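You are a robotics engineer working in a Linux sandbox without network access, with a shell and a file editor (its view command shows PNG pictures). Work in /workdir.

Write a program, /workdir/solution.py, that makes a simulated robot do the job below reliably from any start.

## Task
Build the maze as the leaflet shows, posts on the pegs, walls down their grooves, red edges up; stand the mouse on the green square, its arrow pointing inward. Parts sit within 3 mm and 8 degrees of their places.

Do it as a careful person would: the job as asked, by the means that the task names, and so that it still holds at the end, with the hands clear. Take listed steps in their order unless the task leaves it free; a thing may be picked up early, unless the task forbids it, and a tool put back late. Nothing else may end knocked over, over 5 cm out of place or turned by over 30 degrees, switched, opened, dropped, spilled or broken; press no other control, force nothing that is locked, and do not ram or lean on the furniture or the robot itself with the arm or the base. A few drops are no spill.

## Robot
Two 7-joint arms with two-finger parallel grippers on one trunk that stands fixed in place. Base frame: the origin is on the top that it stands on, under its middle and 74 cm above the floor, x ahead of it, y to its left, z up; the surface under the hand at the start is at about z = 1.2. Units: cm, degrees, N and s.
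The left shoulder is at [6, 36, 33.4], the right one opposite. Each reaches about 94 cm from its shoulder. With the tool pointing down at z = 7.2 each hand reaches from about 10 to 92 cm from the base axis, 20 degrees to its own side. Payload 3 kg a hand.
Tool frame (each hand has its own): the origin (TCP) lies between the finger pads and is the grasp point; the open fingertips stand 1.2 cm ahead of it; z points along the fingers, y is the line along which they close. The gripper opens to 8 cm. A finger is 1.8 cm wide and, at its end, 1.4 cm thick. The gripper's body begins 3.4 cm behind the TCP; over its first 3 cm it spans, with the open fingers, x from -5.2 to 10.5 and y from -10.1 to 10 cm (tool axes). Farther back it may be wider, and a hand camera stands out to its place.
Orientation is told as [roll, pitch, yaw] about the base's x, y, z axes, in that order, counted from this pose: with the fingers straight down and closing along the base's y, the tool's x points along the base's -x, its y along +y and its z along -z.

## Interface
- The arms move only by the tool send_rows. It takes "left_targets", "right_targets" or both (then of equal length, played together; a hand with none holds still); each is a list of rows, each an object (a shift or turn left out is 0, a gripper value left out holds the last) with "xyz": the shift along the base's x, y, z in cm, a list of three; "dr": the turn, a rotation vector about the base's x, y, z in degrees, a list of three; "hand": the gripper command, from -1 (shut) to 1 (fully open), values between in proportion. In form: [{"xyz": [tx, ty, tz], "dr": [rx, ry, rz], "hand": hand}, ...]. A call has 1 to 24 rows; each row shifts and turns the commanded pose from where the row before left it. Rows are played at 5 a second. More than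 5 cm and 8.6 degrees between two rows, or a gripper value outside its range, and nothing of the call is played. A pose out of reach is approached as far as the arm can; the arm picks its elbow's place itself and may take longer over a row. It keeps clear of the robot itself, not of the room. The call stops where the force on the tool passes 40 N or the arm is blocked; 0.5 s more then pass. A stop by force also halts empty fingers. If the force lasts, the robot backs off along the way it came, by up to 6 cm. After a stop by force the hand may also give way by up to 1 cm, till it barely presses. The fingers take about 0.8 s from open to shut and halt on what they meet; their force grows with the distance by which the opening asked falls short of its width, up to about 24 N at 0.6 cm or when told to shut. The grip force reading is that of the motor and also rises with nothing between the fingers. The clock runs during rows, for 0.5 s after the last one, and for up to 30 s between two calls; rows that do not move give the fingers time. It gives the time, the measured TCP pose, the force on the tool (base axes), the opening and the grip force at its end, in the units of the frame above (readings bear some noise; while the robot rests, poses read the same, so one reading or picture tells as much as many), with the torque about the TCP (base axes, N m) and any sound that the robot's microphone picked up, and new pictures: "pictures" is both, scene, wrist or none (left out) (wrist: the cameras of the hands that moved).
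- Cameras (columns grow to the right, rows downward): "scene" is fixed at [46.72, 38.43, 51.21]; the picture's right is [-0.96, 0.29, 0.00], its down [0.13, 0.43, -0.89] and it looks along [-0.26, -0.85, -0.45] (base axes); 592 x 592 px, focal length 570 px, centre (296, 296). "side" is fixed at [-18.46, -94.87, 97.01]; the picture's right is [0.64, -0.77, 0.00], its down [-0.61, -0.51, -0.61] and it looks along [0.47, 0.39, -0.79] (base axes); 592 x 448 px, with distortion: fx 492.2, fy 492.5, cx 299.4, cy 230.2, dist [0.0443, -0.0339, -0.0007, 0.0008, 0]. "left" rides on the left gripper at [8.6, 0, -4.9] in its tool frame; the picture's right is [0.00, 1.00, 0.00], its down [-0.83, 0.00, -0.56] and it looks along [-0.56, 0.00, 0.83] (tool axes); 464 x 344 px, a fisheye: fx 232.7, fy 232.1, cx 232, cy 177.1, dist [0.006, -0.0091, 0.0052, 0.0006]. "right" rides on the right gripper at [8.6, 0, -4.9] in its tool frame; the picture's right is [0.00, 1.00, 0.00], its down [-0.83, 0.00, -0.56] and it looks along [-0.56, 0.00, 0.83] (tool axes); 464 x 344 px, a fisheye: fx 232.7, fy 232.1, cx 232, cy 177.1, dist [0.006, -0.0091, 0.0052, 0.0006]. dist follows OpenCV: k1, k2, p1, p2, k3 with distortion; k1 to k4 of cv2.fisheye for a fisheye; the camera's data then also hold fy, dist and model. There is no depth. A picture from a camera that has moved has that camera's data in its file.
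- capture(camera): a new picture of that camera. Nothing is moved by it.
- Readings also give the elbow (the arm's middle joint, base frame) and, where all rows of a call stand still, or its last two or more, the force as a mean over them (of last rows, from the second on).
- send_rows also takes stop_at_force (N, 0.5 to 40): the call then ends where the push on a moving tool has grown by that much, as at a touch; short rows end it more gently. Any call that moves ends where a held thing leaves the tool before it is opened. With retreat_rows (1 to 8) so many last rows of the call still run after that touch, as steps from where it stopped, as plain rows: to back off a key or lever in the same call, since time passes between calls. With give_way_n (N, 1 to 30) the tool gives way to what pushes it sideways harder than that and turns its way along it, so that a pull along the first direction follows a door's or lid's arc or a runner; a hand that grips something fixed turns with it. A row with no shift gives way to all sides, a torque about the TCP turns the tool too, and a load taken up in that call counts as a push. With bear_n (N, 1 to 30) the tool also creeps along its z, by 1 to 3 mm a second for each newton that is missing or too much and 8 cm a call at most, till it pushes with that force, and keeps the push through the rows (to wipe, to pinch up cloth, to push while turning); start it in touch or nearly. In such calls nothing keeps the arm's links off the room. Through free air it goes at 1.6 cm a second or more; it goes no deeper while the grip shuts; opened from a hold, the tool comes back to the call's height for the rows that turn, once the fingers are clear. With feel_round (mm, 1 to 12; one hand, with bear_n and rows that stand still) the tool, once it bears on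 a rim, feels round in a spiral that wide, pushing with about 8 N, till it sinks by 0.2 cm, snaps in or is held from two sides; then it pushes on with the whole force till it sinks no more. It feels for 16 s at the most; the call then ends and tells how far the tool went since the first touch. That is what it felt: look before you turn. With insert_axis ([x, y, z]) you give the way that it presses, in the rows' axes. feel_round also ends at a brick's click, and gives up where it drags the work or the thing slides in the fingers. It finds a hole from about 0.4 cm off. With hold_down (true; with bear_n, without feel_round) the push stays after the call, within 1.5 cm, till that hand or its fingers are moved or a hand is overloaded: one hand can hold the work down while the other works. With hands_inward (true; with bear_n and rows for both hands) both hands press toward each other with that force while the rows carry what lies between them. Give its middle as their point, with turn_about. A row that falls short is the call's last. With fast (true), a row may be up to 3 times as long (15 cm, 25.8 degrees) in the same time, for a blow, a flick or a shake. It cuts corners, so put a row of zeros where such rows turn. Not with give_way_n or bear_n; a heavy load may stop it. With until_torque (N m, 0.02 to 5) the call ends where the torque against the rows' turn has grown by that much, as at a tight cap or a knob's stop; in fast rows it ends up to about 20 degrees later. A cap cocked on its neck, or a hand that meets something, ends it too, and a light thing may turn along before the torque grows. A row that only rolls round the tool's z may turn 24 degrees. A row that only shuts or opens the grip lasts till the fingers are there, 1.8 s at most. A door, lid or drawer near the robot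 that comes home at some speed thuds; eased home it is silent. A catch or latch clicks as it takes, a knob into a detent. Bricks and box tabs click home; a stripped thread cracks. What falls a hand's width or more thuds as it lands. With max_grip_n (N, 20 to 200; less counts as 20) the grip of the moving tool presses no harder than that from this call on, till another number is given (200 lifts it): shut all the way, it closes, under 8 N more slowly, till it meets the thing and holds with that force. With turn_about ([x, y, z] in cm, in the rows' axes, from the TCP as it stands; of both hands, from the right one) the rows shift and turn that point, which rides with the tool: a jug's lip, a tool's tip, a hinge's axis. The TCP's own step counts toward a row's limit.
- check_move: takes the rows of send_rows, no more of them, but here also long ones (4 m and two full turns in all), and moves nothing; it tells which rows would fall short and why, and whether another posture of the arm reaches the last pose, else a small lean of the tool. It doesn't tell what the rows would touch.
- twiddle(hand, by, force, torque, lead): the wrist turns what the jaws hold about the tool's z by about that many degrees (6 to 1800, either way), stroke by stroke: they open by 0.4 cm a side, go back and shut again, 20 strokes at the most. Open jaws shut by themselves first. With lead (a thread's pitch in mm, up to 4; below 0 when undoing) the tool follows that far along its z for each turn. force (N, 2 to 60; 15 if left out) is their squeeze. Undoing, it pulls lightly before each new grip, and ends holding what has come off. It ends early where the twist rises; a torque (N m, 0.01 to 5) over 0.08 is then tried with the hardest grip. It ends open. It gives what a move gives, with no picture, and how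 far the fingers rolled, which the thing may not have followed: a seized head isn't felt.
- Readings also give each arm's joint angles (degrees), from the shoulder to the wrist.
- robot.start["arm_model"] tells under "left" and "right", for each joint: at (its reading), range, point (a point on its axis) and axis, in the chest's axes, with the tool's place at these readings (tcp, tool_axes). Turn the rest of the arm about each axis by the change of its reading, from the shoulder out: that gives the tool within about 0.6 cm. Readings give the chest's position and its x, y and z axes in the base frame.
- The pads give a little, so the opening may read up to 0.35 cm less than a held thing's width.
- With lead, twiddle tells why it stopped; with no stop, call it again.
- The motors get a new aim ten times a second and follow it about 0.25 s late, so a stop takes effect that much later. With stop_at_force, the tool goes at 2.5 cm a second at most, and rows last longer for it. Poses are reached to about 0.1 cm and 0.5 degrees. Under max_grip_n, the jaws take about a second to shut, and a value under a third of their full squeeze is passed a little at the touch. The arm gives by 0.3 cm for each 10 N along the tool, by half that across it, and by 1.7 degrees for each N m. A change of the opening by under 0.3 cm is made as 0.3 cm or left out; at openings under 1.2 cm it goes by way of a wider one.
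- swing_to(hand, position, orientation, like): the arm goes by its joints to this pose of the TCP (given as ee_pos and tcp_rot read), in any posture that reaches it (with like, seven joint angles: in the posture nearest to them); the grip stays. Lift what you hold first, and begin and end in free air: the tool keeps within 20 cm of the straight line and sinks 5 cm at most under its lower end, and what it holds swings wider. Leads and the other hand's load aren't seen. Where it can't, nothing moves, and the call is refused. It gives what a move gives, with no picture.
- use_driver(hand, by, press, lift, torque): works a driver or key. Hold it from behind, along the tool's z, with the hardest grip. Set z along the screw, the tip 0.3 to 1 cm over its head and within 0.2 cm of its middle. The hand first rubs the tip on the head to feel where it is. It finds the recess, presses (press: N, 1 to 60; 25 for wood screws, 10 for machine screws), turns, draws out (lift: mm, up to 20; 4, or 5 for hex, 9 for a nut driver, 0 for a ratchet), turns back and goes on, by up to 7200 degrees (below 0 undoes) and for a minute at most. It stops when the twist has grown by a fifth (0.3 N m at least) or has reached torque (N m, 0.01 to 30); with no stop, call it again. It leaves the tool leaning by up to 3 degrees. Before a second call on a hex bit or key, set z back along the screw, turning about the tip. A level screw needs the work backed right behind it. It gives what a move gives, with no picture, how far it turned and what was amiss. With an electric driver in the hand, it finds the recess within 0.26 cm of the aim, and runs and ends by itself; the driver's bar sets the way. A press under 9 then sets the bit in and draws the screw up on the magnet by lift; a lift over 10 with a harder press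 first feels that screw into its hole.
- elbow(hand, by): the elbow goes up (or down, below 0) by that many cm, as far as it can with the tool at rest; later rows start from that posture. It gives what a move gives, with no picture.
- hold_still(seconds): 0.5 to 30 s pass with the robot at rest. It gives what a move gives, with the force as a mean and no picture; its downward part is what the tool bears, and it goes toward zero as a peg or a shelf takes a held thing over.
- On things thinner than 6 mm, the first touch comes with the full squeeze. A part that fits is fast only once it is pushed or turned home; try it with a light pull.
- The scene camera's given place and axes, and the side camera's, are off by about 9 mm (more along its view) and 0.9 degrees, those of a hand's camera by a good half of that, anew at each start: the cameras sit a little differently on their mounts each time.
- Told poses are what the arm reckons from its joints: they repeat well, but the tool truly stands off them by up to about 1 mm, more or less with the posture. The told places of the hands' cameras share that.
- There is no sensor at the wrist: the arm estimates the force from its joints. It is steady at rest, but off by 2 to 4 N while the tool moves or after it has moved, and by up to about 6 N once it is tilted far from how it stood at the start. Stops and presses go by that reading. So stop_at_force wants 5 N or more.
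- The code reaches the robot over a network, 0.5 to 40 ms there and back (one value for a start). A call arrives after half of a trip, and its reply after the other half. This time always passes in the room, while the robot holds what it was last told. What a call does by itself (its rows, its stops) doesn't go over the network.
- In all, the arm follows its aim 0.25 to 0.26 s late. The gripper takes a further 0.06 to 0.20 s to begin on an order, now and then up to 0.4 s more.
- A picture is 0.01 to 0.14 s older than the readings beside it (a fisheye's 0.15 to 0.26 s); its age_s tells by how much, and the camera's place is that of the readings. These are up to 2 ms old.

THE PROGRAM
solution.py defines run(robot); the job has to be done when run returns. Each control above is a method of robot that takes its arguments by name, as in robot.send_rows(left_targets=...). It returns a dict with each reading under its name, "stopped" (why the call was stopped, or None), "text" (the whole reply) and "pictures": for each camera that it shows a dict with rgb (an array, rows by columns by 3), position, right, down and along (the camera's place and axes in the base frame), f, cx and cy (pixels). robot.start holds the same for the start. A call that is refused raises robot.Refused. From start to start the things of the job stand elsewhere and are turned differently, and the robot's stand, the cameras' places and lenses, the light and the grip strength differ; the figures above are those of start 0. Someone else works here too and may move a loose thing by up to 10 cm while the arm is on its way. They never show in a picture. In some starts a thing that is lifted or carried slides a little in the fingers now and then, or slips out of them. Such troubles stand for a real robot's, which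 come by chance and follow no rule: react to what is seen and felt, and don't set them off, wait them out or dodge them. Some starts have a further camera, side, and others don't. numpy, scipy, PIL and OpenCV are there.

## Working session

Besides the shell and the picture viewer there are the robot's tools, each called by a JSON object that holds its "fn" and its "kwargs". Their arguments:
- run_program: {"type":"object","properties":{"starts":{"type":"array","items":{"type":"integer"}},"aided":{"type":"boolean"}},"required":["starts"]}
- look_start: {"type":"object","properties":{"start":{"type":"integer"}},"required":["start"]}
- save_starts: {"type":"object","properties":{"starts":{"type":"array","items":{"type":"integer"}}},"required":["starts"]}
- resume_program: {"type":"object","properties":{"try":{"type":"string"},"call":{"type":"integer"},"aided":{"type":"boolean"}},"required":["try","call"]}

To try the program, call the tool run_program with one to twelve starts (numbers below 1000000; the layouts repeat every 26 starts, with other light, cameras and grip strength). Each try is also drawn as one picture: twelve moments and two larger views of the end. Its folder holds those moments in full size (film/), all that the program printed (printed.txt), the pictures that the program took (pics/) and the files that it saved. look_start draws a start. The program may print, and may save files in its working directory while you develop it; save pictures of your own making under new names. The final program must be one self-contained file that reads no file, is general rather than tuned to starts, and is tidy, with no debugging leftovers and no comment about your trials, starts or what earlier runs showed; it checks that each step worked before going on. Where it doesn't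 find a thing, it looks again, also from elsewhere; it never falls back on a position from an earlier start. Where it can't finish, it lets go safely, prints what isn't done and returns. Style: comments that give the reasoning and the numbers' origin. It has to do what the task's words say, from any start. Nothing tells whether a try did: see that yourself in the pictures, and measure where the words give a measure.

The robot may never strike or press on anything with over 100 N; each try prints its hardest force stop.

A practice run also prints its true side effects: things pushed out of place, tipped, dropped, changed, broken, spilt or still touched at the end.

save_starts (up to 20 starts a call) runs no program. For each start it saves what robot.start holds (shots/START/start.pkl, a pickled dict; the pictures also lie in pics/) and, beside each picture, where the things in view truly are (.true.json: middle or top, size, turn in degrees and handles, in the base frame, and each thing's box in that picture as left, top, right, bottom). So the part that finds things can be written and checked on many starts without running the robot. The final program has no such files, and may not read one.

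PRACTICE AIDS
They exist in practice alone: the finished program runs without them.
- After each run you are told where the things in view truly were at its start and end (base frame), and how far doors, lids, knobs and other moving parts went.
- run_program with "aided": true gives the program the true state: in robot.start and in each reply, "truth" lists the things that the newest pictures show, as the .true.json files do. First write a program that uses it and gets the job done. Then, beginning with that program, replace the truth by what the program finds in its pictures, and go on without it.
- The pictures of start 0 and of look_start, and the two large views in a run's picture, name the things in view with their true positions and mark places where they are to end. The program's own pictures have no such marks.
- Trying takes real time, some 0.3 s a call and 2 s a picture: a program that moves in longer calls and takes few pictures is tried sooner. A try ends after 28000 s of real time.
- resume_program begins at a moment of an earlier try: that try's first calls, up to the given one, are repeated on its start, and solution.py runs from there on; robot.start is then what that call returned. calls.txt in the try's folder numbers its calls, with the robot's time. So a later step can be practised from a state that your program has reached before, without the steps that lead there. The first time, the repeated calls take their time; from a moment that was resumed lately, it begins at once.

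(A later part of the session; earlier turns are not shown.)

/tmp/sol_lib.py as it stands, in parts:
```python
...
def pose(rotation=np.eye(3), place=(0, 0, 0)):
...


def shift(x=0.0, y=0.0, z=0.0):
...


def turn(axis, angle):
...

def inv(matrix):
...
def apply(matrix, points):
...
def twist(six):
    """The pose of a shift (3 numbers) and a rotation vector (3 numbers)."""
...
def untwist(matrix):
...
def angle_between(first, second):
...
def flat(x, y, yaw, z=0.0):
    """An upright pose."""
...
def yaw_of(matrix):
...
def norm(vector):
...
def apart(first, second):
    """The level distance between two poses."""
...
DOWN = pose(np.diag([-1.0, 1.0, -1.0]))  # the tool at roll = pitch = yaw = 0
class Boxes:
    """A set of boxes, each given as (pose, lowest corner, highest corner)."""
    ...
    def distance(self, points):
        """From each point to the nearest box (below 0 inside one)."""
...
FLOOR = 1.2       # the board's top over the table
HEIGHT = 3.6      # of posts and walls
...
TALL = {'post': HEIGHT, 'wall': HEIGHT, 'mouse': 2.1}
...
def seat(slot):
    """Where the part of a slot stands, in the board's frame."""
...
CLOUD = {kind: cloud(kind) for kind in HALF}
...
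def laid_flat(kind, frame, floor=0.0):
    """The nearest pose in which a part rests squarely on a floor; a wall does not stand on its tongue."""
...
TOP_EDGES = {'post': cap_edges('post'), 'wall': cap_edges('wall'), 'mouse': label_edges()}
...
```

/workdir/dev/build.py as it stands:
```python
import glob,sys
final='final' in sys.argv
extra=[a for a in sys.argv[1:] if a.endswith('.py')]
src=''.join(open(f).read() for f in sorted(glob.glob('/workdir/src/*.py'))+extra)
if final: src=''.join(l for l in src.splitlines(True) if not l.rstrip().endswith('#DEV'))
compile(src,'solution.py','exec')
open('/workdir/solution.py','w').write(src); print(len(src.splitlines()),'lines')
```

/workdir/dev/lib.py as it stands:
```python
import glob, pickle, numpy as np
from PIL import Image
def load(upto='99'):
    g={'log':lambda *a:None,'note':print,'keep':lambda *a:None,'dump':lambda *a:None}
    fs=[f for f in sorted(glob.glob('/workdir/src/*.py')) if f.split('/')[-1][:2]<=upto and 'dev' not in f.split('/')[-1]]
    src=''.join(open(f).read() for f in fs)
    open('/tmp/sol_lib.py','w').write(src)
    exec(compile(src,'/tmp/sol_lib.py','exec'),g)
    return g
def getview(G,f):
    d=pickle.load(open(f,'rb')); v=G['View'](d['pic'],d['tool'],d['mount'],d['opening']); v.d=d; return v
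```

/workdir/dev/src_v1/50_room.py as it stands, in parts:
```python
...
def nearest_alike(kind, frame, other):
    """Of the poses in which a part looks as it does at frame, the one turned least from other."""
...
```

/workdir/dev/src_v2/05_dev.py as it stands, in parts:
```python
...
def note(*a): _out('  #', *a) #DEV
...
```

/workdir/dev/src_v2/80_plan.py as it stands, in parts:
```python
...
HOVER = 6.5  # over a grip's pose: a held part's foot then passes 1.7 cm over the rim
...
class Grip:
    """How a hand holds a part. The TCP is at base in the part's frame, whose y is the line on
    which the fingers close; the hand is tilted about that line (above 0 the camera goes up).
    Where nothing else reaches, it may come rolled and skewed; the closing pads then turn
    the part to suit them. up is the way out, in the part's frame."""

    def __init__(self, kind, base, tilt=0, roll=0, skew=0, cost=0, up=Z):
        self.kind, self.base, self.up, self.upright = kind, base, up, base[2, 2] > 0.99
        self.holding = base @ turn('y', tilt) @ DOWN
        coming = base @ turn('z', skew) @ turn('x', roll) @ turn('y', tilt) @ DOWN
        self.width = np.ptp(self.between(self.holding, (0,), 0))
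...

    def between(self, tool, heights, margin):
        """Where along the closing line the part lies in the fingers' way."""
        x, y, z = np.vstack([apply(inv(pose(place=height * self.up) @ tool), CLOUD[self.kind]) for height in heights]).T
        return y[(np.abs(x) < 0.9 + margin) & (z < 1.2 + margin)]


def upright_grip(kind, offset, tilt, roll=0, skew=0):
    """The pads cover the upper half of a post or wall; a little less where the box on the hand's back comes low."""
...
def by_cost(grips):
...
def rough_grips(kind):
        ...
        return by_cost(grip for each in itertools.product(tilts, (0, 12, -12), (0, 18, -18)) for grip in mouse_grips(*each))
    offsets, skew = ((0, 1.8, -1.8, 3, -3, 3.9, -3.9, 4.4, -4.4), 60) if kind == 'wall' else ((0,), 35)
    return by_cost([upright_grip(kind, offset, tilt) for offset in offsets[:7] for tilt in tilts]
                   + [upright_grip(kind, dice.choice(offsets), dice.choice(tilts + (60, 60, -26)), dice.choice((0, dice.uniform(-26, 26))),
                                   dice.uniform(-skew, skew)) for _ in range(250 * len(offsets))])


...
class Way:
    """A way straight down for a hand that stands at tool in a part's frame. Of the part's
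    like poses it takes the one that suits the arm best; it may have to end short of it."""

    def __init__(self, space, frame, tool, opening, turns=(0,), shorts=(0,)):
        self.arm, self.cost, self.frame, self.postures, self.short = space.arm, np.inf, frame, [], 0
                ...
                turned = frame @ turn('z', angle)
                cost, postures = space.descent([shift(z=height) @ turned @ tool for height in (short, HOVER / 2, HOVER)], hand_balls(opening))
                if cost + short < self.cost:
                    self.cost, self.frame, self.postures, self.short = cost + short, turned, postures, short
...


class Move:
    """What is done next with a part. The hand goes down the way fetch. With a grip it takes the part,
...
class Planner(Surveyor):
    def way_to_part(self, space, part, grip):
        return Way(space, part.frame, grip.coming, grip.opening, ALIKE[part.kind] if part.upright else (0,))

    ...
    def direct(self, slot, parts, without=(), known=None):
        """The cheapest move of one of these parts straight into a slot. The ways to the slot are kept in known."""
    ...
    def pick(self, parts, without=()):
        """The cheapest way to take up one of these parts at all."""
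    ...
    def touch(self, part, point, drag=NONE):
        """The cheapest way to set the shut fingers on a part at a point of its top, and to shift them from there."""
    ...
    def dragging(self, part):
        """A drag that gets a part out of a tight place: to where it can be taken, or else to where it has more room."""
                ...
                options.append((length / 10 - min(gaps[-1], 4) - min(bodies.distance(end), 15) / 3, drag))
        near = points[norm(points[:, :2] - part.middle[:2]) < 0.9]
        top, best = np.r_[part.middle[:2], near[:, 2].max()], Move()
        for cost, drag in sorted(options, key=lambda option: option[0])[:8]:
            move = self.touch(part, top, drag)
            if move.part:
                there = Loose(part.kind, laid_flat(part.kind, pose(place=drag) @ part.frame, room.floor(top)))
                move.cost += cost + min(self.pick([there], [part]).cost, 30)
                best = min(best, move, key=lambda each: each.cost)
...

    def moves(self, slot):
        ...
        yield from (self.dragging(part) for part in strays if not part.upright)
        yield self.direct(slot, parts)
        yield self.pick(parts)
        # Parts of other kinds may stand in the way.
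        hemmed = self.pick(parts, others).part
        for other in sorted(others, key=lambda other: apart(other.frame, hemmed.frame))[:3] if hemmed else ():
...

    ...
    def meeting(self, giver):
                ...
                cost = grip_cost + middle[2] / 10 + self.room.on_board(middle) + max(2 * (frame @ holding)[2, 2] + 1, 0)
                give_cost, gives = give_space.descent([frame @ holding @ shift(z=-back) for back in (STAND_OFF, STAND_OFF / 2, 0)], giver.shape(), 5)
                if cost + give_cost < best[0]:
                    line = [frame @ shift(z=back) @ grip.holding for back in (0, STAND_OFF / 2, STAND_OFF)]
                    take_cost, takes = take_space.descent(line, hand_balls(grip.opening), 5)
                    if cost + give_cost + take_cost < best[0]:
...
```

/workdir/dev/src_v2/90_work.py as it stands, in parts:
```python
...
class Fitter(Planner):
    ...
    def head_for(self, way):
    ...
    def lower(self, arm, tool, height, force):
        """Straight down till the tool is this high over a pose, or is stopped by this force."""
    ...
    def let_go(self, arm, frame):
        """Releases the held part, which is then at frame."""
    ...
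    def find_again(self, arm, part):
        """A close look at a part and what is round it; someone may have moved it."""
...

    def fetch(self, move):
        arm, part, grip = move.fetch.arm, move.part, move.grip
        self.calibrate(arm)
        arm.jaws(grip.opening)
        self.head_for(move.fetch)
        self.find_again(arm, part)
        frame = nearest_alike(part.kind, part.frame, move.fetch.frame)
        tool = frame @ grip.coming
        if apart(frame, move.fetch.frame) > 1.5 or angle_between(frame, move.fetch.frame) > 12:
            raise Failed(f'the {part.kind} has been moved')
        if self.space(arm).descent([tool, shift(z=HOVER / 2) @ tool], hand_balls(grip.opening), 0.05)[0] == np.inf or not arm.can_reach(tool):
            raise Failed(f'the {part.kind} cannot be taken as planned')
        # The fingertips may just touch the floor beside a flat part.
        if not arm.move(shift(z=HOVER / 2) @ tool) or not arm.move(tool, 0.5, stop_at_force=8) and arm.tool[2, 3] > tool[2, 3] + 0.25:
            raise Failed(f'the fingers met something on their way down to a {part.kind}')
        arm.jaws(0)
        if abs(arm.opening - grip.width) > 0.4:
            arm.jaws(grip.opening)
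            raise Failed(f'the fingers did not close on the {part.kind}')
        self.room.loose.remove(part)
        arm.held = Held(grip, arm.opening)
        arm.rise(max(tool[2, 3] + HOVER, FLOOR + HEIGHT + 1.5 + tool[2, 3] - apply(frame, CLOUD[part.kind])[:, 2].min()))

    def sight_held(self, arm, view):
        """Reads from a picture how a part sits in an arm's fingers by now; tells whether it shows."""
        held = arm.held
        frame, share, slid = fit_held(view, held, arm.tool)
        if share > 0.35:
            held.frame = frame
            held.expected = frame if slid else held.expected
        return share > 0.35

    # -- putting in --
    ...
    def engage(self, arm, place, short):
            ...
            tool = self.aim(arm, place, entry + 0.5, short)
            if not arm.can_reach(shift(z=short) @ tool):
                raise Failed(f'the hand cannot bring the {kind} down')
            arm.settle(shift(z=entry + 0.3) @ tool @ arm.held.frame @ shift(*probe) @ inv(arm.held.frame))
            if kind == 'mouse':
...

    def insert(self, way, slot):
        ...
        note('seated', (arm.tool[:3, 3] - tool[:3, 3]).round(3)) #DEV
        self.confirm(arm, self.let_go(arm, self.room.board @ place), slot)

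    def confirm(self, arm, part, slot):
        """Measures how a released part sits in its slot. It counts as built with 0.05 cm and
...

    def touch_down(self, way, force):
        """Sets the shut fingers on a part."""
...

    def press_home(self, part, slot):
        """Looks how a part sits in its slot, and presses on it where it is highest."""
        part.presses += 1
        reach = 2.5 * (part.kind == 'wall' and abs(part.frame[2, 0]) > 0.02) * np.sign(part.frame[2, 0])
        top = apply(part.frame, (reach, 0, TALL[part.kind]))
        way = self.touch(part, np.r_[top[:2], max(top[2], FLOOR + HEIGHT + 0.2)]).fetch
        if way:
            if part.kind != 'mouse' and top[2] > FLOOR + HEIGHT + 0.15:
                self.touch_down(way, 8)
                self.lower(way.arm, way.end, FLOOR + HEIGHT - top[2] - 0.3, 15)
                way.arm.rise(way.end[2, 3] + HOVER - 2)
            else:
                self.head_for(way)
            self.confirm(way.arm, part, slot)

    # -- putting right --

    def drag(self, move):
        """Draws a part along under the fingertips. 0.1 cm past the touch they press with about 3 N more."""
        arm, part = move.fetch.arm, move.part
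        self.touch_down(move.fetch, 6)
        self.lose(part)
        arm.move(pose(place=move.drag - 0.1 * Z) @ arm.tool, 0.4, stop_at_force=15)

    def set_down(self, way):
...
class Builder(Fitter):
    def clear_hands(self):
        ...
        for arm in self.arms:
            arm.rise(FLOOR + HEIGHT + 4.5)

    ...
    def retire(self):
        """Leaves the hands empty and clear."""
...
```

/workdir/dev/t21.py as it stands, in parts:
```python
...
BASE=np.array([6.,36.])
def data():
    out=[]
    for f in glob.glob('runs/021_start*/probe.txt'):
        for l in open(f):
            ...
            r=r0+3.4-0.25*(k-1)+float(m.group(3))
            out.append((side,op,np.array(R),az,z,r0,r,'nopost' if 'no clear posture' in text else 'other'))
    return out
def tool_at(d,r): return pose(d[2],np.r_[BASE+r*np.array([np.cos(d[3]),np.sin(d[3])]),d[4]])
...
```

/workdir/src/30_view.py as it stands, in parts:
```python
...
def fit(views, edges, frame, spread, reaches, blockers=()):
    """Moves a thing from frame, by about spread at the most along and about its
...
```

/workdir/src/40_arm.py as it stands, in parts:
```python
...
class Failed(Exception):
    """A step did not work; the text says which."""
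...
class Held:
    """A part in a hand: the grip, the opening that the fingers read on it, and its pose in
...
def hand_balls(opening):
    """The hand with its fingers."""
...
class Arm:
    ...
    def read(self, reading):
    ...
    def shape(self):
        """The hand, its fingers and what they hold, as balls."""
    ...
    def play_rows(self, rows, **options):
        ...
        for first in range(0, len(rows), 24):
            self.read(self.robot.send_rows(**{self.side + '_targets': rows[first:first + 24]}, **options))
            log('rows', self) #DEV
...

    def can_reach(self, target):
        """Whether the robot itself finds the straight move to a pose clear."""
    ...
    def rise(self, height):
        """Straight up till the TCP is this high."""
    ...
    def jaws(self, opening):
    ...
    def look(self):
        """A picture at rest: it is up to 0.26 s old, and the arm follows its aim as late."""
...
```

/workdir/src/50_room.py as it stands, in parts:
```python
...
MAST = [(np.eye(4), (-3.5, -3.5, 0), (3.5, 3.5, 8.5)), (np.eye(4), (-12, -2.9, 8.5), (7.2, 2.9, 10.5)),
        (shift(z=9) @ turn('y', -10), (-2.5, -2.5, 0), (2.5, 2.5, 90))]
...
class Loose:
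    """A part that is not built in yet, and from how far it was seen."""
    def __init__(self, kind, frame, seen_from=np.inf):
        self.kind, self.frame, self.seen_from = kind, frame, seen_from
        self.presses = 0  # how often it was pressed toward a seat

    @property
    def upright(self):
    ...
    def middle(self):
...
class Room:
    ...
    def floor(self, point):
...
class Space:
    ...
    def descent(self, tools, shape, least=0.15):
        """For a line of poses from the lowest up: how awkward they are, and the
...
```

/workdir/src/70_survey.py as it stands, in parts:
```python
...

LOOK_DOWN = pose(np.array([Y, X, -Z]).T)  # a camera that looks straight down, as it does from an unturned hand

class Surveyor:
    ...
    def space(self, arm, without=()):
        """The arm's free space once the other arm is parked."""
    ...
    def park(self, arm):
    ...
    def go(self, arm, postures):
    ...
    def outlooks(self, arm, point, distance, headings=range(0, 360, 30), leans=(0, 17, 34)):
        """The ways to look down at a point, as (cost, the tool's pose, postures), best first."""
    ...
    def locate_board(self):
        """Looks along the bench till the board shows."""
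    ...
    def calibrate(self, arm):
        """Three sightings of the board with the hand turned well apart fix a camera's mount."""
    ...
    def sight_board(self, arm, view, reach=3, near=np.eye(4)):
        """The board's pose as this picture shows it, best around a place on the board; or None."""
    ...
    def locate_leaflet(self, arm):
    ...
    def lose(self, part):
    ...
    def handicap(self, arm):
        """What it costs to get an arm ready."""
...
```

```bash
cd /workdir && export OMP_NUM_THREADS=1; cat > dev/sub.py <<'E'
def sub(f,a,b,n=1):
    s=open(f).read(); assert s.count(a)>=1,(f,a); assert n==0 or s.count(a)==n,(f,a,s.count(a)); open(f,'w').write(s.replace(a,b))
E
python - <<'E'
import sys; sys.path.insert(0,'dev')
from sub import sub
sub('src/70_survey.py','least=5','least=ALOFT')
sub('src/70_survey.py','''LOOK_DOWN = pose''','''ALOFT = FLOOR + HEIGHT + 4  # a hand that is not at work on the table stays this high
LOOK_DOWN = pose''')
f='src/80_plan.py'
sub(f,'giver.shape(), 5)','giver.shape(), ALOFT)'); sub(f,'hand_balls(grip.opening), 5)','hand_balls(grip.opening), ALOFT)')
sub(f,'''    the part to suit them. up is the way out, in the part's frame."""

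    def __init__(self, kind, base, tilt=0, roll=0, skew=0, cost=0, up=Z):
        self.kind, self.base, self.up, self.upright = kind, base, up, base[2, 2] > 0.99
''','''    the part to suit them. up is upward in the part's frame."""

    def __init__(self, kind, base, tilt=0, roll=0, skew=0, cost=0, up=Z):
        self.kind, self.base, self.upright = kind, base, base[2, 2] > 0.99
        # A hand is tilted far to reach in beside an arm's base, so it comes and goes on a slant.
        self.back = (base @ turn('z', skew))[:3, 0]
        self.out = up + 0.6 * (tilt > 30) * self.back
        self.skewed = abs(skew) > 10
''')
sub(f,"height * self.up","height * self.out")
sub(f,'''    offsets, skew = ((0, 1.8, -1.8, 3, -3, 3.9, -3.9, 4.4, -4.4), 60) if kind == 'wall' else ((0,), 35)
    return by_cost([upright_grip(kind, offset, tilt) for offset in offsets[:7] for tilt in tilts]
                   + [upright_grip(kind, dice.choice(offsets), dice.choice(tilts + (60, 60, -26)), dice.choice((0, dice.uniform(-26, 26))),
                                   dice.uniform(-skew, skew)) for _ in range(250 * len(offsets))])
''','''    # Tilted far, the pads reach 1.5 cm past the TCP, which may then stay short of the part.
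    offsets, short, skew = ((0, 1.8, -1.8, 3, -3, 3.9, -3.9), 4.4, 48) if kind == 'wall' else ((0,), 1.1, 35)
    square = list(itertools.product(offsets, tilts)) + [(short, 48), (short, 60)]
    choices = square + square[-2:] * len(offsets)
    return by_cost([upright_grip(kind, *each) for each in square]
                   + [upright_grip(kind, *choices[dice.integers(len(choices))], dice.choice((0, dice.uniform(-26, 26))), dice.uniform(-skew, skew))
                      for _ in range(28 * len(choices))])
''')
sub(f,'''    """A way straight down for a hand that stands at tool in a part's frame. Of the part's
    like poses it takes the one that suits the arm best; it may have to end short of it."""

    def __init__(self, space, frame, tool, opening, turns=(0,), shorts=(0,)):''','''    """A straight way down for a hand that stands at tool in a part's frame, upright or along out in that
    frame. Of the part's like poses it takes the one that suits the arm best; it may have to end short of it."""

    def __init__(self, space, frame, tool, opening, turns=(0,), shorts=(0,), out=None):''')
sub(f,'''                cost, postures = space.descent([shift(z=height) @ turned @ tool for height in (short, HOVER / 2, HOVER)], hand_balls(opening))
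''','''                up = Z if out is None else turned[:3, :3] @ out
                cost, postures = space.descent([pose(place=height * up) @ turned @ tool for height in (short, HOVER / 2, HOVER)], hand_balls(opening))
''')
sub(f,"ALIKE[part.kind] if part.upright else (0,))","ALIKE[part.kind] if part.upright else (0,), out=grip.out)")
sub(f,'''        near = points[norm(points[:, :2] - part.middle[:2]) < 0.9]
        top, best = np.r_[part.middle[:2], near[:, 2].max()], Move()
        for cost, drag in sorted(options, key=lambda option: option[0])[:8]:
            move = self.touch(part, top, drag)
            if move.part:
                there = Loose(part.kind, laid_flat(part.kind, pose(place=drag) @ part.frame, room.floor(top)))
''','''        # It follows best if pressed in its middle; of a wall only an end may be within reach.
        spots = [apply(part.frame, (x, 0, HEIGHT / 2)) for x in (0, 2, -2, 3.6, -3.6)] if part.kind == 'wall' else [part.middle]
        tops = [np.r_[spot[:2], points[norm(points[:, :2] - spot[:2]) < 0.9, 2].max()] for spot in spots]
        best = Move()
        for cost, drag in sorted(options, key=lambda option: option[0])[:8]:
            move = next((move for move in (self.touch(part, top, drag) for top in tops) if move.part), None)
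            if move:
                there = Loose(part.kind, laid_flat(part.kind, pose(place=drag) @ part.frame, room.floor(part.middle)))
''')
sub(f,'''        yield self.direct(slot, parts)
        yield self.pick(parts)
''','''        yield self.direct(slot, parts)
        yield from (self.dragging(part) for part in parts if part.escapes > 3)
        yield self.pick(parts)
''')
sub('src/50_room.py','''        self.presses = 0  # how often it was pressed toward a seat
''','''        self.presses = 0  # how often it was pressed toward a seat
        self.escapes = 0  # how often a hand came for it in vain
''')

f='src/90_work.py'
a=open(f).read(); i=a.index('    def fetch(self, move):'); j=a.index('    def sight_held(')
a=a[:i]+'''    def fetch(self, move):
        arm, part, grip = move.fetch.arm, move.part, move.grip
        part.escapes += 1
        self.calibrate(arm)
        arm.jaws(grip.opening)
        self.head_for(move.fetch)
        self.find_again(arm, part)
        frame = nearest_alike(part.kind, part.frame, move.fetch.frame)
        tool, halfway, hover = (frame @ pose(place=height * grip.out) @ grip.coming for height in (0, HOVER / 2, HOVER))
        if apart(frame, move.fetch.frame) > 1.5 or angle_between(frame, move.fetch.frame) > 12:
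            raise Failed(f'the {part.kind} has been moved')
        if self.space(arm).descent([tool, halfway], hand_balls(grip.opening), 0.05)[0] == np.inf or not arm.can_reach(tool):
            raise Failed(f'the {part.kind} cannot be taken as planned')
        try:
            # The fingertips may just touch the floor beside a flat part.
            if not arm.move(halfway) or not arm.move(tool, 0.5, stop_at_force=8) and arm.tool[2, 3] > tool[2, 3] + 0.25:
                raise Failed(f'the fingers met something on their way down to a {part.kind}')
            arm.jaws(0)
            if grip.skewed and arm.opening > grip.width + 0.25:
                # The far end of a wall is kept from swinging round until the wall is drawn out.
                arm.move(pose(place=3 * np.sign(grip.base[0, 3]) * frame[:3, :3] @ grip.back) @ arm.tool, 0.5, stop_at_force=15)
                arm.jaws(0)
            if abs(arm.opening - grip.width) > 0.4:
                arm.jaws(grip.opening)
                raise Failed(f'the fingers did not close on the {part.kind}')
            self.room.loose.remove(part)
            arm.held = Held(grip, arm.opening)
        finally:
            arm.move(hover, 1.5)
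        arm.rise(FLOOR + HEIGHT + 1.5 + tool[2, 3] - apply(frame, CLOUD[part.kind])[:, 2].min())

'''+a[j:]
i=a.index('    def confirm(self'); j=a.index('    def touch_down(')
a=a[:i]+'''    def confirm(self, arm, part, slot, felt):
        """Measures how a released part sits in its slot. It counts as built with 0.05 cm and
        3 degrees to spare on the task's limits; otherwise it stays a loose part.

        Pegs and grooves leave a part free only to sit high, and a wall also to slant. A picture
        from above tells that poorly, so if the hand has felt the part at its seat, this is tried first."""
        view = arm.look()
        place = nearest_alike(part.kind, seat(slot), inv(self.room.board) @ part.frame)
        board = self.sight_board(arm, view, near=place)
        there = (self.room.board if board is None else board) @ place
        free = [(0, (0.4, 0.4, 0.02, 0.1, 0.1, 5))]
        seated = [(0, (0.08, 0.05, 0.02, 0.3, 0.3, 1.5))]
        high = [(height, (0.08, 0.05, 0.4, 1, 3, 1.5)) for height in np.linspace(0, HEIGHT, 7)]
        for guesses in [free] if part.kind == 'mouse' else [seated, high] if felt else [high]:
            frame, share = max((fit([view], TOP_EDGES[part.kind], there @ shift(z=height), spread, (6, 4, 3, 2, 2))
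                                for height, spread in guesses), key=lambda result: result[1])
            off = untwist(inv(there) @ frame)
            note('result', slot, off.round(2), round(share, 2), felt) #DEV
            if share > 0.45 and norm(off[:3]) < 0.25 and norm(off[3:]) < 5:
                self.room.loose.remove(part)
                self.room.built.append(slot)
                return
        if share > 0.45:
            part.frame = self.room.board @ place @ twist(off)
        else:
            self.lose(part)

'''+a[j:]
i=a.index('    def press_home(self'); j=a.index('    # -- putting right')
a=a[:i]+'''    def press_home(self, part, slot):
        """Presses on a part where it is highest, which also tells its height; the mouse is only looked at again."""
        part.presses += 1
        reach = 2.5 * (part.kind == 'wall' and abs(part.frame[2, 0]) > 0.02) * np.sign(part.frame[2, 0])
        top = apply(part.frame, (reach, 0, TALL[part.kind]))
        top[2] = max(top[2], FLOOR + HEIGHT)
        way = self.touch(part, top).fetch
        if way and part.kind != 'mouse':
            home = shift(z=FLOOR + HEIGHT - top[2]) @ way.end
            self.touch_down(way, 8)
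            self.lower(way.arm, home, -0.3, 15)
            felt = way.arm.tool[2, 3] < home[2, 3] + 0.2
            way.arm.rise(way.end[2, 3] + HOVER - 2)
            return self.confirm(way.arm, part, slot, felt)
        # Seen from its side, a wall does show its height.
        facing = yaw_of(part.frame) + np.array([90, -90, 60, -60, 120, -120])
        options = [(cost + self.handicap(arm), arm, postures) for arm in self.arms
                   for cost, _, postures in self.outlooks(arm, part.middle, 24, facing, (34,))]
        for _, arm, postures in sorted(options, key=lambda option: option[0])[:1]:
            self.calibrate(arm)
            self.go(arm, postures)
            self.confirm(arm, part, slot, False)

'''+a[j:]
open(f,'w').write(a)
sub(f,'''        self.confirm(arm, self.let_go(arm, self.room.board @ place), slot)''','''        felt = arm.tool[2, 3] < tool[2, 3] + 0.15
        self.confirm(arm, self.let_go(arm, self.room.board @ place), slot, felt)''')
sub(f,'''            if not arm.can_reach(shift(z=short) @ tool):
                raise Failed(f'the hand cannot bring the {kind} down')
''','')
sub(f,"arm.rise(FLOOR + HEIGHT + 4.5)","arm.rise(ALOFT + 0.5)")
E
python dev/build.py; (python dev/dry.py 16 19 2 23 13 14 11 > /tmp/d1.txt 2>&1 &) ; timeout 560 python dev/dry.py 6 17 5 0 21 3 4; cat /tmp/d1.txt
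```

```text
2152 lines
6 ('post', (2, 2)) left post [ 9.6 24.1] ([0.0, 0.0, 3.0], [0.0, 1.0, 0.0], 60, 0, 18) 4.8 relay [44. 49.]
6 carries 17 cpu 41
17 ('post', (1, 2)) right post [11.9 -3.4] ([0.0, 0.0, 2.9], [0.0, 1.0, 0.0], 48, 0, 0) 2.4 relay [32. 21.]
17 ('wall', (3, 0), (4, 0)) right wall [8.9 9.7] ([3.9, 0.0, 3.0], [0.0, 1.0, 0.0], 60, 0, 0) 7.1 direct short 2.0
17 ('wall', (2, 0), (3, 0)) right wall [15.9 27.1] ([-1.8, 0.0, 2.8], [0.0, 1.0, 0.0], -22, 0, -10) 3.1 relay [44. 25.]
17 ('wall', (1, 0), (2, 0)) left wall [31.7  3.1] ([3.9, 0.0, 2.8], [0.0, 1.0, 0.0], 24, 0, 15) 3.6 relay [44. 29.]
17 ('mouse', (0.5, 0.5)) right mouse [ 19.1 -60.2] ([-1.5, 0.0, 2.4], [-1.0, 0.0, 0.0], 24, 0, 0) 1.6 direct short 0.0
17 carries 19 cpu 89
5 ('wall', (2, 0), (3, 0)) right wall [ 26.4 -56.2] ([0.0, 0.0, 2.8], [0.0, 1.0, 0.0], 12, 0, 0) 1.2 relay [44. 19.]
5 ('wall', (2, 0), (3, 0)) right wall [44.4 19.4] ([3.9, 0.0, 3.0], [0.0, 1.0, 0.0], 60, 0, 0) 6.8 direct short 2.0
5 ('wall', (3, 0), (4, 0)) right wall [ 17.8 -46.8] ([3.0, 0.0, 3.0], [0.0, 1.0, 0.0], 60, 0, 15) 4.2 relay [36. 15.]
5 ('wall', (1, 0), (2, 0)) left wall [ 12.1 -23.7] ([-1.8, 0.0, 2.8], [0.0, 1.0, 0.0], -22, 1, -41) 4.9 relay [44. 19.]
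5 carries 19 cpu 71
0 ('wall', (2, 0), (3, 0)) right wall [  6.1 -19. ] ([3.0, 0.0, 2.8], [0.0, 1.0, 0.0], 24, 0, 0) 6.6 direct short 0.8
0 ('wall', (3, 0), (4, 0)) left wall [ 17.5 -24.5] ([0.0, 0.0, 2.8], [0.0, 1.0, 0.0], -10, 0, 45) 3.9 relay [44. -1.]
0 ('mouse', (0.5, 0.5)) right mouse [  7.3 -73.3] ([0.0, 0.0, 1.5], [-1.0, 0.0, 0.0], -10, 0, 0) 5.9 direct short 0.0
0 carries 17 cpu 51
21 ('mouse', (0.5, 0.5)) right mouse [  7.9 -73.1] ([0.0, 0.0, 1.5], [1.0, -0.0, 0.0], 12, 0, 0) 6.0 direct short 0.0
21 carries 16 cpu 36
3 ('wall', (1, 0), (2, 0)) right wall [64.6 -8.7] ([0.0, 0.0, 2.8], [0.0, 1.0, 0.0], 0, 0, 0) 0.9 relay [44.  9.]
3 ('wall', (1, 0), (2, 0)) right wall [44.4  9.4] ([3.9, 0.0, 3.0], [0.0, 1.0, 0.0], 60, 0, 0) 7.0 direct short 2.0
3 ('wall', (2, 0), (3, 0)) left wall [ 17.2 -20.8] ([0.0, 0.0, 2.8], [0.0, 1.0, 0.0], -10, 0, 0) 0.9 relay [44.  9.]
3 ('wall', (2, 0), (3, 0)) right wall [44.4  9.4] ([3.0, 0.0, 2.8], [0.0, 1.0, 0.0], 36, 0, 0) 5.7 direct short 1.4
3 ('wall', (3, 0), (4, 0)) right wall [ 57.9 -17.7] ([1.8, 0.0, 2.9], [0.0, 1.0, 0.0], 48, 0, 47) 5.6 relay [ 44. -87.]
3 ('mouse', (0.5, 0.5)) right mouse [ 21.3 -66.8] ([-1.5, 0.0, 2.2], [-1.0, 0.0, 0.0], -10, 0, 0) 2.6 direct short 0.0
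3 carries 19 cpu 78
4 ('post', (1, 2)) right post [15.6 24.4] ([0.0, 0.0, 2.8], [0.0, 1.0, 0.0], -22, 0, 0) 1.4 relay [ 24. -67.]
4 ('wall', (3, 0), (4, 0)) right wall [ 26.6 -50.5] ([3.9, 0.0, 3.0], [0.0, 1.0, 0.0], 60, 0, 0) 6.6 direct short 2.0
4 ('wall', (1, 0), (2, 0)) right wall [14.7  1.8] ([3.0, 0.0, 2.8], [0.0, 1.0, 0.0], 36, 0, 0) 5.6 direct short 1.4
4 ('mouse', (0.5, 0.5)) right mouse [ 57.9 -44.4] ([-1.5, 0.0, 2.4], [-1.0, 0.0, 0.0], 24, 0, 0) 1.8 direct short 0.0
4 carries 17 cpu 47
16 ('post', (2, 2)) left post [12.3 -3.7] ([0.0, 0.0, 2.8], [0.0, 1.0, 0.0], -22, 0, -9) 2.7 relay [32. 37.]
16 ('wall', (3, 0), (4, 0)) right wall [ 21.5 -29.4] ([3.9, 0.0, 3.0], [0.0, 1.0, 0.0], 60, 0, 0) 6.1 direct short 2.0
16 ('wall', (1, 0), (2, 0)) left wall [ 6.5 15.3] ([3.9, 0.0, 3.0], [0.0, 1.0, 0.0], 60, 0, 0) 7.0 direct short 2.0
16 ('wall', (2, 0), (3, 0)) FAILED none [('wall', array([16.8, 35. ]))]
16 carries 15 cpu 394
```

```bash
cd /workdir && export OMP_NUM_THREADS=1; pkill -f dry.py; cat > dev/t25.py <<'E'
from t21 import *
D=[d for d in data() if d[7]=='nopost' and d[4]<15]
names=np.array(['body']*14+['back']*4+['cam','stalk']+['wrist']*4+['edge']*22+['end']*4+['corner']*4+['finger']*48)
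P=np.array([apply(tool_at(d,d[6]),hand_balls(d[1])[:,:3]) for d in D]); R=hand_balls(2)[:,4]
cl=['back','cam','wrist','edge','end','corner','finger','body']
def gaps(v):
    cx,cy,rad,bot,top=v[:5]; r=R.copy()
    for n,x in zip(cl,v[5:]): r[names==n]+=x
    ac,ov=norm(P[...,:2]-BASE-(cx,cy))-rad,np.maximum(P[...,2]-top,bot-P[...,2])
    return np.where(ov>0,np.hypot(np.maximum(ac,0),ov),ac)-r-2
v0=np.r_[0,0,7.9,4.3,15,np.zeros(8)]
for v in (v0,least_squares(lambda v:np.r_[gaps(v).min(1)/0.15,(v-v0)/np.r_[[2]*5,[0.4]*4,0.01,[0.4]*3]],v0,loss='cauchy').x):
    print(v.round(2)); g=gaps(v); m=g.min(1); k=g.argmin(1); print(np.percentile(m,[0,2,10,25,50,75,90,98,100]).round(2))
    p=P[np.arange(len(P)),k]; az=np.degrees(np.arctan2(*(p[:,:2]-BASE).T[::-1]))
    print(' '.join('%d:%d:%.1f'%(a,((az>=a)&(az<a+15)).sum(),np.median(m[(az>=a)&(az<a+15)])) for a in range(-150,100,15) if ((az>=a)&(az<a+15)).any()))
    print(' '.join('%s:%.1f'%(n,np.median(m[names[k]==n])) for n in cl if (names[k]==n).any()))
E
python dev/t25.py; grep -n -A14 "PLAN" runs/020_start42/log.txt | grep -m1 -A16 "60, -\?[0-9]*, -43" | cut -c1-170
```

```text
[ 0.   0.   7.9  4.3 15.   0.   0.   0.   0.   0.   0.   0.   0. ]
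[-2.21 -1.7  -1.1  -0.51 -0.2   0.02  0.15  1.04  2.42]
-150:1:1.6 -120:1:-0.4 -105:11:-0.1 -90:33:-0.2 -75:76:-0.1 -60:110:-0.0 -45:52:-0.1 -30:35:-0.3 -15:8:0.2 0:8:-0.4 15:2:-1.1 30:21:-0.5 45:11:-1.7 60:20:-1.3 75:5:-1.6 90:1:-2.2
back:-0.1 cam:-0.2 wrist:0.1 edge:-0.3 end:-0.1 corner:-0.4 finger:-0.0
[ 0.38 -0.65  7.05  4.53 14.21  0.06  0.1   0.34 -0.18 -0.   -0.44  0.08
  0.7 ]
[-0.86 -0.68 -0.25 -0.1   0.    0.12  0.43  1.24  3.03]
-150:2:2.7 -120:1:0.1 -105:11:-0.1 -90:31:-0.0 -75:84:0.0 -60:117:-0.0 -45:46:0.0 -30:34:0.0 -15:2:-0.1 0:8:0.1 15:2:-0.1 30:23:0.4 45:13:-0.1 60:13:0.1 75:8:0.0 90:1:-0.3
back:0.0 cam:-0.0 wrist:0.0 edge:0.0 end:0.0 corner:0.2 finger:-0.0 body:0.0
880:  # PLAN ('wall', (2, 0), (3, 0)) left wall [16.9 35.   1.8] ([4.4, 0.0, 3.0], [0.0, 1.0, 0.0], 60, 0, -43) 7.06 relay
881-    885.0 l rows [22.05, 6.16, 9.54] [0.1, 0.0, -90.0] F[-0.5, 0.9, -3.1] w3.57 g0.1 j[20, -2, 44, 167, 6, 15, -32] 
882-    886.5 l swing(1) [30.07, 30.38, 10.35] [-11.8, 23.7, -22.1] F[3.0, -0.9, -0.9] w3.57 g0.1 j[-6, -7, 17, 166, 12, 47, -20] 
883-    887.8 l swing(1) [18.06, 38.6, 9.53] [-0.2, 60.0, 39.2] F[3.2, 0.8, -1.0] w3.57 g0.0 j[-25, 5, -2, 166, 12, 69, 2] 
884-  # view v101 cpu 124
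885-  #   seen wall [16.73 35.24 -0.  ] 82.0 1.0
886-  # again [-0. -0. -0. -0.  0.  0.] 1.0
887-    889.8 l rows [18.05, 38.8, 6.19] [-0.3, 60.1, 38.2] F[1.2, 1.4, -1.4] w3.57 g0.1 j[-25, 14, -2, 164, 12, 62, 0] 
888-    894.0 l rows [17.91, 38.81, 3.04] [0.9, 60.0, 39.3] F[1.7, 0.8, 0.1] w3.57 g0.0 j[56, 58, -58, 156, 58, 90, -39] 
889-    895.1 l rows [18.13, 38.81, 3.06] [0.7, 59.9, 39.7] F[7.3, 1.0, -0.2] w1.5 g26.0 j[56, 58, -58, 156, 58, 91, -38] 
890-    896.7 l rows [18.11, 38.79, 3.05] [0.6, 59.8, 39.7] F[1.5, 0.8, -0.4] w3.53 g0.0 j[56, 58, -58, 156, 58, 90, -38] 
891-  # FAULT the fingers did not close on the wall
892-    898.2 l rows [17.97, 38.83, 7.98] [0.6, 59.8, 38.9] F[2.1, 1.5, -0.6] w3.53 g0.0 j[66, 57, -70, 160, 52, 97, -38] 
893-    898.9 l rows [17.97, 38.83, 7.98] [0.7, 59.8, 38.9] F[2.0, 1.5, -0.6] w3.53 g0.0 j[66, 57, -70, 160, 52, 97, -38] 
894-    899.6 l rows [17.97, 38.83, 7.98] [0.6, 59.8, 38.9] F[1.9, 1.5, -0.4] w3.53 g0.0 j[66, 57, -70, 160, 52, 97, -38] 
895:  # PLAN ('wall', (2, 0), (3, 0)) left wall [16.7 35.2  1.8] ([4.4, 0.0, 3.0], [0.0, 1.0, 0.0], 60, 0, -55) 7.92 relay
896-    916.4 l rows [17.97, 38.83, 7.98] [0.6, 59.8, 38.9] F[2.0, 1.3, -0.6] w4.34 g0.2 j[66, 57, -70, 160, 52, 97, -38] 
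```

```bash
cd /workdir && cat > dev/x9.py <<'E'


def run(robot):
    B = Builder(robot); room = B.room
    arm = B.locate_board(); B.calibrate(arm); B.locate_leaflet(arm)
    right, left = B.arms
    for a in B.arms: B.park(a); a.jaws(2.5)
    out = open('probe.txt', 'w')
    def refused(arm, target):
        row = {'xyz': (target[:3, 3] - arm.tool[:3, 3]).tolist(), 'dr': untwist(target @ inv(arm.tool))[3:].tolist()}
        return 'no clear posture' in robot.check_move(**{arm.side + '_targets': [row]})['text']
    def probe(name, arm, centre, az, rot, z, lo, hi):
        at = lambda r: flat(*centre, az) @ shift(r, 0, z) @ rot
        if refused(arm, at(hi)): r = None
        else:
            for _ in range(6):
                r = (lo + hi) / 2
                if refused(arm, at(r)): lo = r
                else: hi = r
            r = (lo + hi) / 2
        print(repr((name, arm.side, az, z, r, None if r is None else at(r).round(4).tolist())), file=out, flush=True)
    end, tip = turn('z', 90) @ DOWN, turn('y', 62) @ DOWN
    for sign, own, other in ((-1, right, left), (1, left, right)):
        for az in range(-100, 121, 20):
            arm = other if az < -30 else own
            probe('end', arm, own.shoulder[:2], sign * az, end, 4, 16, 24)
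            probe('tip', arm, own.shoulder[:2], sign * az, tip, 5, 8, 16)
    for az in (-75, -45, -20, 0, 20, 45, 75):
        for z in (2.2, 3, 6, 9):
            probe('mast', right if az < 0 else left, (0, 0), az, turn('y', 45 if z < 3 else 62) @ DOWN, z, 5, 17)
    B.retire()
E
python dev/build.py dev/x9.py
```

```text
2183 lines
```

{"fn": "run_program", "kwargs": {"starts": [9]}}

```text
start 9: the program ran to its end; ended at 26 s after 483 calls; force stops 0; side effects: none; picture: runs/022_start9/film.png
truly, at the start (base frame, cm): maze post middle [32.3, -38.1, 1.8], turned 38.0 degrees; maze post middle [32.5, 30.9, 1.8], turned 31.0 degrees; maze post middle [34.9, -32.3, 1.8], turned -77.0 degrees; maze post middle [34.2, 42.7, 1.8], turned -129.0 degrees; maze post middle [29.9, -27.4, 1.8], turned 157.0 degrees; maze post middle [14.9, 20.7, 1.8], turned -174.0 degrees; maze wall middle [39.9, 49.3, 1.8], turned -54.0 degrees; maze wall middle [37.7, -26.8, 1.8], turned -172.0 degrees; maze wall middle [21.1, 41.5, 1.8], turned 172.0 degrees; maze wall middle [32.1, -21.6, 1.8], turned 167.0 degrees; maze wall middle [40.1, 36.5, 1.8], turned -166.0 degrees; maze wall middle [50.8, -39.7, 1.8], turned 82.0 degrees; maze wall middle [64.4, 28.3, 1.8], turned 69.0 degrees; maze wall middle [36.6, -43.6, 1.8], turned -95.0 degrees; maze wall middle [32.1, 26.0, 1.8], turned 172.0 degrees; robot mouse middle [12.3, -18.3, 1.1], turned 88.0 degrees
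truly, at the end (base frame, cm): maze post middle [32.3, -38.1, 1.8], turned 38.0 degrees; maze post middle [32.5, 30.9, 1.8], turned 31.0 degrees; maze post middle [34.9, -32.3, 1.8], turned -77.0 degrees; maze post middle [34.2, 42.7, 1.8], turned -129.0 degrees; maze post middle [29.9, -27.4, 1.8], turned 157.0 degrees; maze post middle [14.9, 20.7, 1.8], turned -174.0 degrees; maze wall middle [39.9, 49.3, 1.8], turned -54.0 degrees; maze wall middle [37.7, -26.8, 1.8], turned -172.0 degrees; maze wall middle [21.1, 41.5, 1.8], turned 172.0 degrees; maze wall middle [32.1, -21.6, 1.8], turned 167.0 degrees; maze wall middle [40.1, 36.5, 1.8], turned -166.0 degrees; maze wall middle [50.8, -39.7, 1.8], turned 82.0 degrees; maze wall middle [64.4, 28.3, 1.8], turned 69.0 degrees; maze wall middle [36.6, -43.6, 1.8], turned -95.0 degrees; maze wall middle [32.1, 26.0, 1.8], turned 172.0 degrees; robot mouse middle [12.3, -18.3, 1.1], turned 88.0 degrees
```

```bash
cd /workdir && export OMP_NUM_THREADS=1; python - <<'E'
import sys; sys.path.insert(0,'dev')
from lib import *
G=load('50'); globals().update(G)
sh=hand_balls(2.5); o=[]
for l in open('runs/022_start9/probe.txt'):
    name,side,az,z,r,T=eval(l)
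    if r is None: o.append(f'{name} {side[0]} {az} None'); continue
    T=np.array(T); p=apply(T,sh[:,:3])
    c=(0,0) if name=='mast' else (6,36*np.sign(T[1,3]))
    d=norm(p[:,:2]-c)-sh[:,4]-2
    if name=='mast':
        g=Boxes(MAST).distance(p)-sh[:,4]-2; k=g.argmin()
        o.append(f'mast {az} z{z} r{r:.1f} R{d[p[:,2]<6].min() if (p[:,2]<6).any() else 0:.1f} box{g.min():.1f}@{p[k,2]:.0f}')
    else: o.append(f'{name} {"R" if c[1]<0 else "L"}{side[0]} {az} {d[p[:,2]<15].min():.2f}')
for n in ('end','tip','mast'): print(' | '.join(x[len(n):] for x in o if x.startswith(n)))
E
```

```text
 l 100 None |  Rl 80 7.94 |  Rl 60 8.06 |  Rl 40 8.17 |  Rr 20 8.42 |  Rr 0 8.17 |  Rr -20 7.92 |  Rr -40 7.67 |  Rr -60 7.43 |  Rr -80 7.18 |  Rr -100 7.06 |  Rr -120 9.53 |  r -100 None |  Lr -80 8.29 |  Lr -60 8.41 |  Lr -40 8.41 |  Ll -20 8.04 |  Ll 0 7.80 |  Ll 20 7.55 |  Ll 40 7.31 |  Ll 60 6.95 |  Ll 80 6.71 |  Ll 100 6.71 |  Ll 120 9.42
 l 100 None |  Rl 80 7.81 |  Rl 60 7.80 |  Rl 40 7.92 |  Rr 20 7.67 |  Rr 0 7.54 |  Rr -20 7.29 |  Rr -40 7.04 |  Rr -60 6.80 |  Rr -80 6.67 |  Rr -100 7.17 |  Rr -120 9.90 |  r -100 None |  Lr -80 7.66 |  Lr -60 7.79 |  Lr -40 7.79 |  Ll -20 7.79 |  Ll 0 7.66 |  Ll 20 7.30 |  Ll 40 7.05 |  Ll 60 6.81 |  Ll 80 6.57 |  Ll 100 7.07 |  Ll 120 9.67
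 r -75 None |  r -75 None |  r -75 None |  r -75 None |  -45 z2.2 r5.8 R2.0 box-3.6@13 |  -45 z3 r6.8 R2.9 box-1.4@3 |  -45 z6 r6.0 R2.4 box-2.0@6 |  -45 z9 r5.1 R0.0 box-3.9@10 |  -20 z2.2 r5.8 R2.0 box-2.8@13 |  -20 z3 r6.6 R2.7 box-1.9@3 |  -20 z6 r5.8 R2.3 box-2.5@6 |  -20 z9 r5.1 R0.0 box-3.9@10 |  0 z2.2 r5.8 R2.0 box-2.6@13 |  0 z3 r6.8 R2.9 box-0.8@3 |  0 z6 r5.8 R2.3 box-1.8@6 |  0 z9 r5.1 R0.0 box-3.9@10 |  20 z2.2 r5.8 R2.0 box-2.8@13 |  20 z3 r6.8 R2.9 box-1.8@3 |  20 z6 r5.8 R2.3 box-2.5@6 |  20 z9 r5.1 R0.0 box-3.9@10 |  45 z2.2 r5.8 R2.0 box-3.6@13 |  45 z3 r6.8 R2.9 box-1.4@3 |  45 z6 r5.8 R2.3 box-2.1@6 |  45 z9 r5.1 R0.0 box-3.9@10 |  l 75 None |  l 75 None |  l 75 None |  l 75 None
```

```bash
cd /workdir; ls; wc -l src/*.py; ls dev runs
```

```text
dev
pics
runs
shots
solution.py
src
start0
view
    22 src/05_dev.py
    96 src/10_geometry.py
   198 src/20_kit.py
   176 src/30_view.py
   273 src/40_arm.py
   232 src/50_room.py
   215 src/60_sight.py
   270 src/70_survey.py
   310 src/80_plan.py
   360 src/90_work.py
  2152 total
dev:
base.py
brief.sh
build.py
cam.py
col.py
dry.py
feas.py
geo.py
geo2.py
geo3.py
hard.py
kin.py
leaf.py
lib.py
montage.py
o1.py
o2.py
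o3.py
o4.py
show.py
src_v1
src_v2
sub.py
t1.py
t10.py
t11.py
t12.py
t13.py
t14.py
t15.py
t16.py
t17.py
t18.py
t19.py
t2.py
t20.py
t21.py
t22.py
t23.py
t24.py
t25.py
t3.py
t4.py
t5.py
t6.py
t7.py
t8.py
t9.py
truth.py
x1.py
x2.py
x3.py
x4.py
x5.py
x6.py
x7.py
x8.py
x9.py

runs:
002_start1
004_start0
005_start0
006_start0
007_start21
007_start4
007_start6
008_start0
008_start12
008_start21
008_start25
008_start6
008_start9
009_start12
009_start21
009_start4
009_start6
010_start6
011_start6
012_start19
013_start12
013_start21
013_start3
013_start4
014_start21
015_start6
016_start3
017_start9
018_start9
019_start9
020_start26
020_start28
020_start42
020_start43
021_start0
021_start21
022_start9
```

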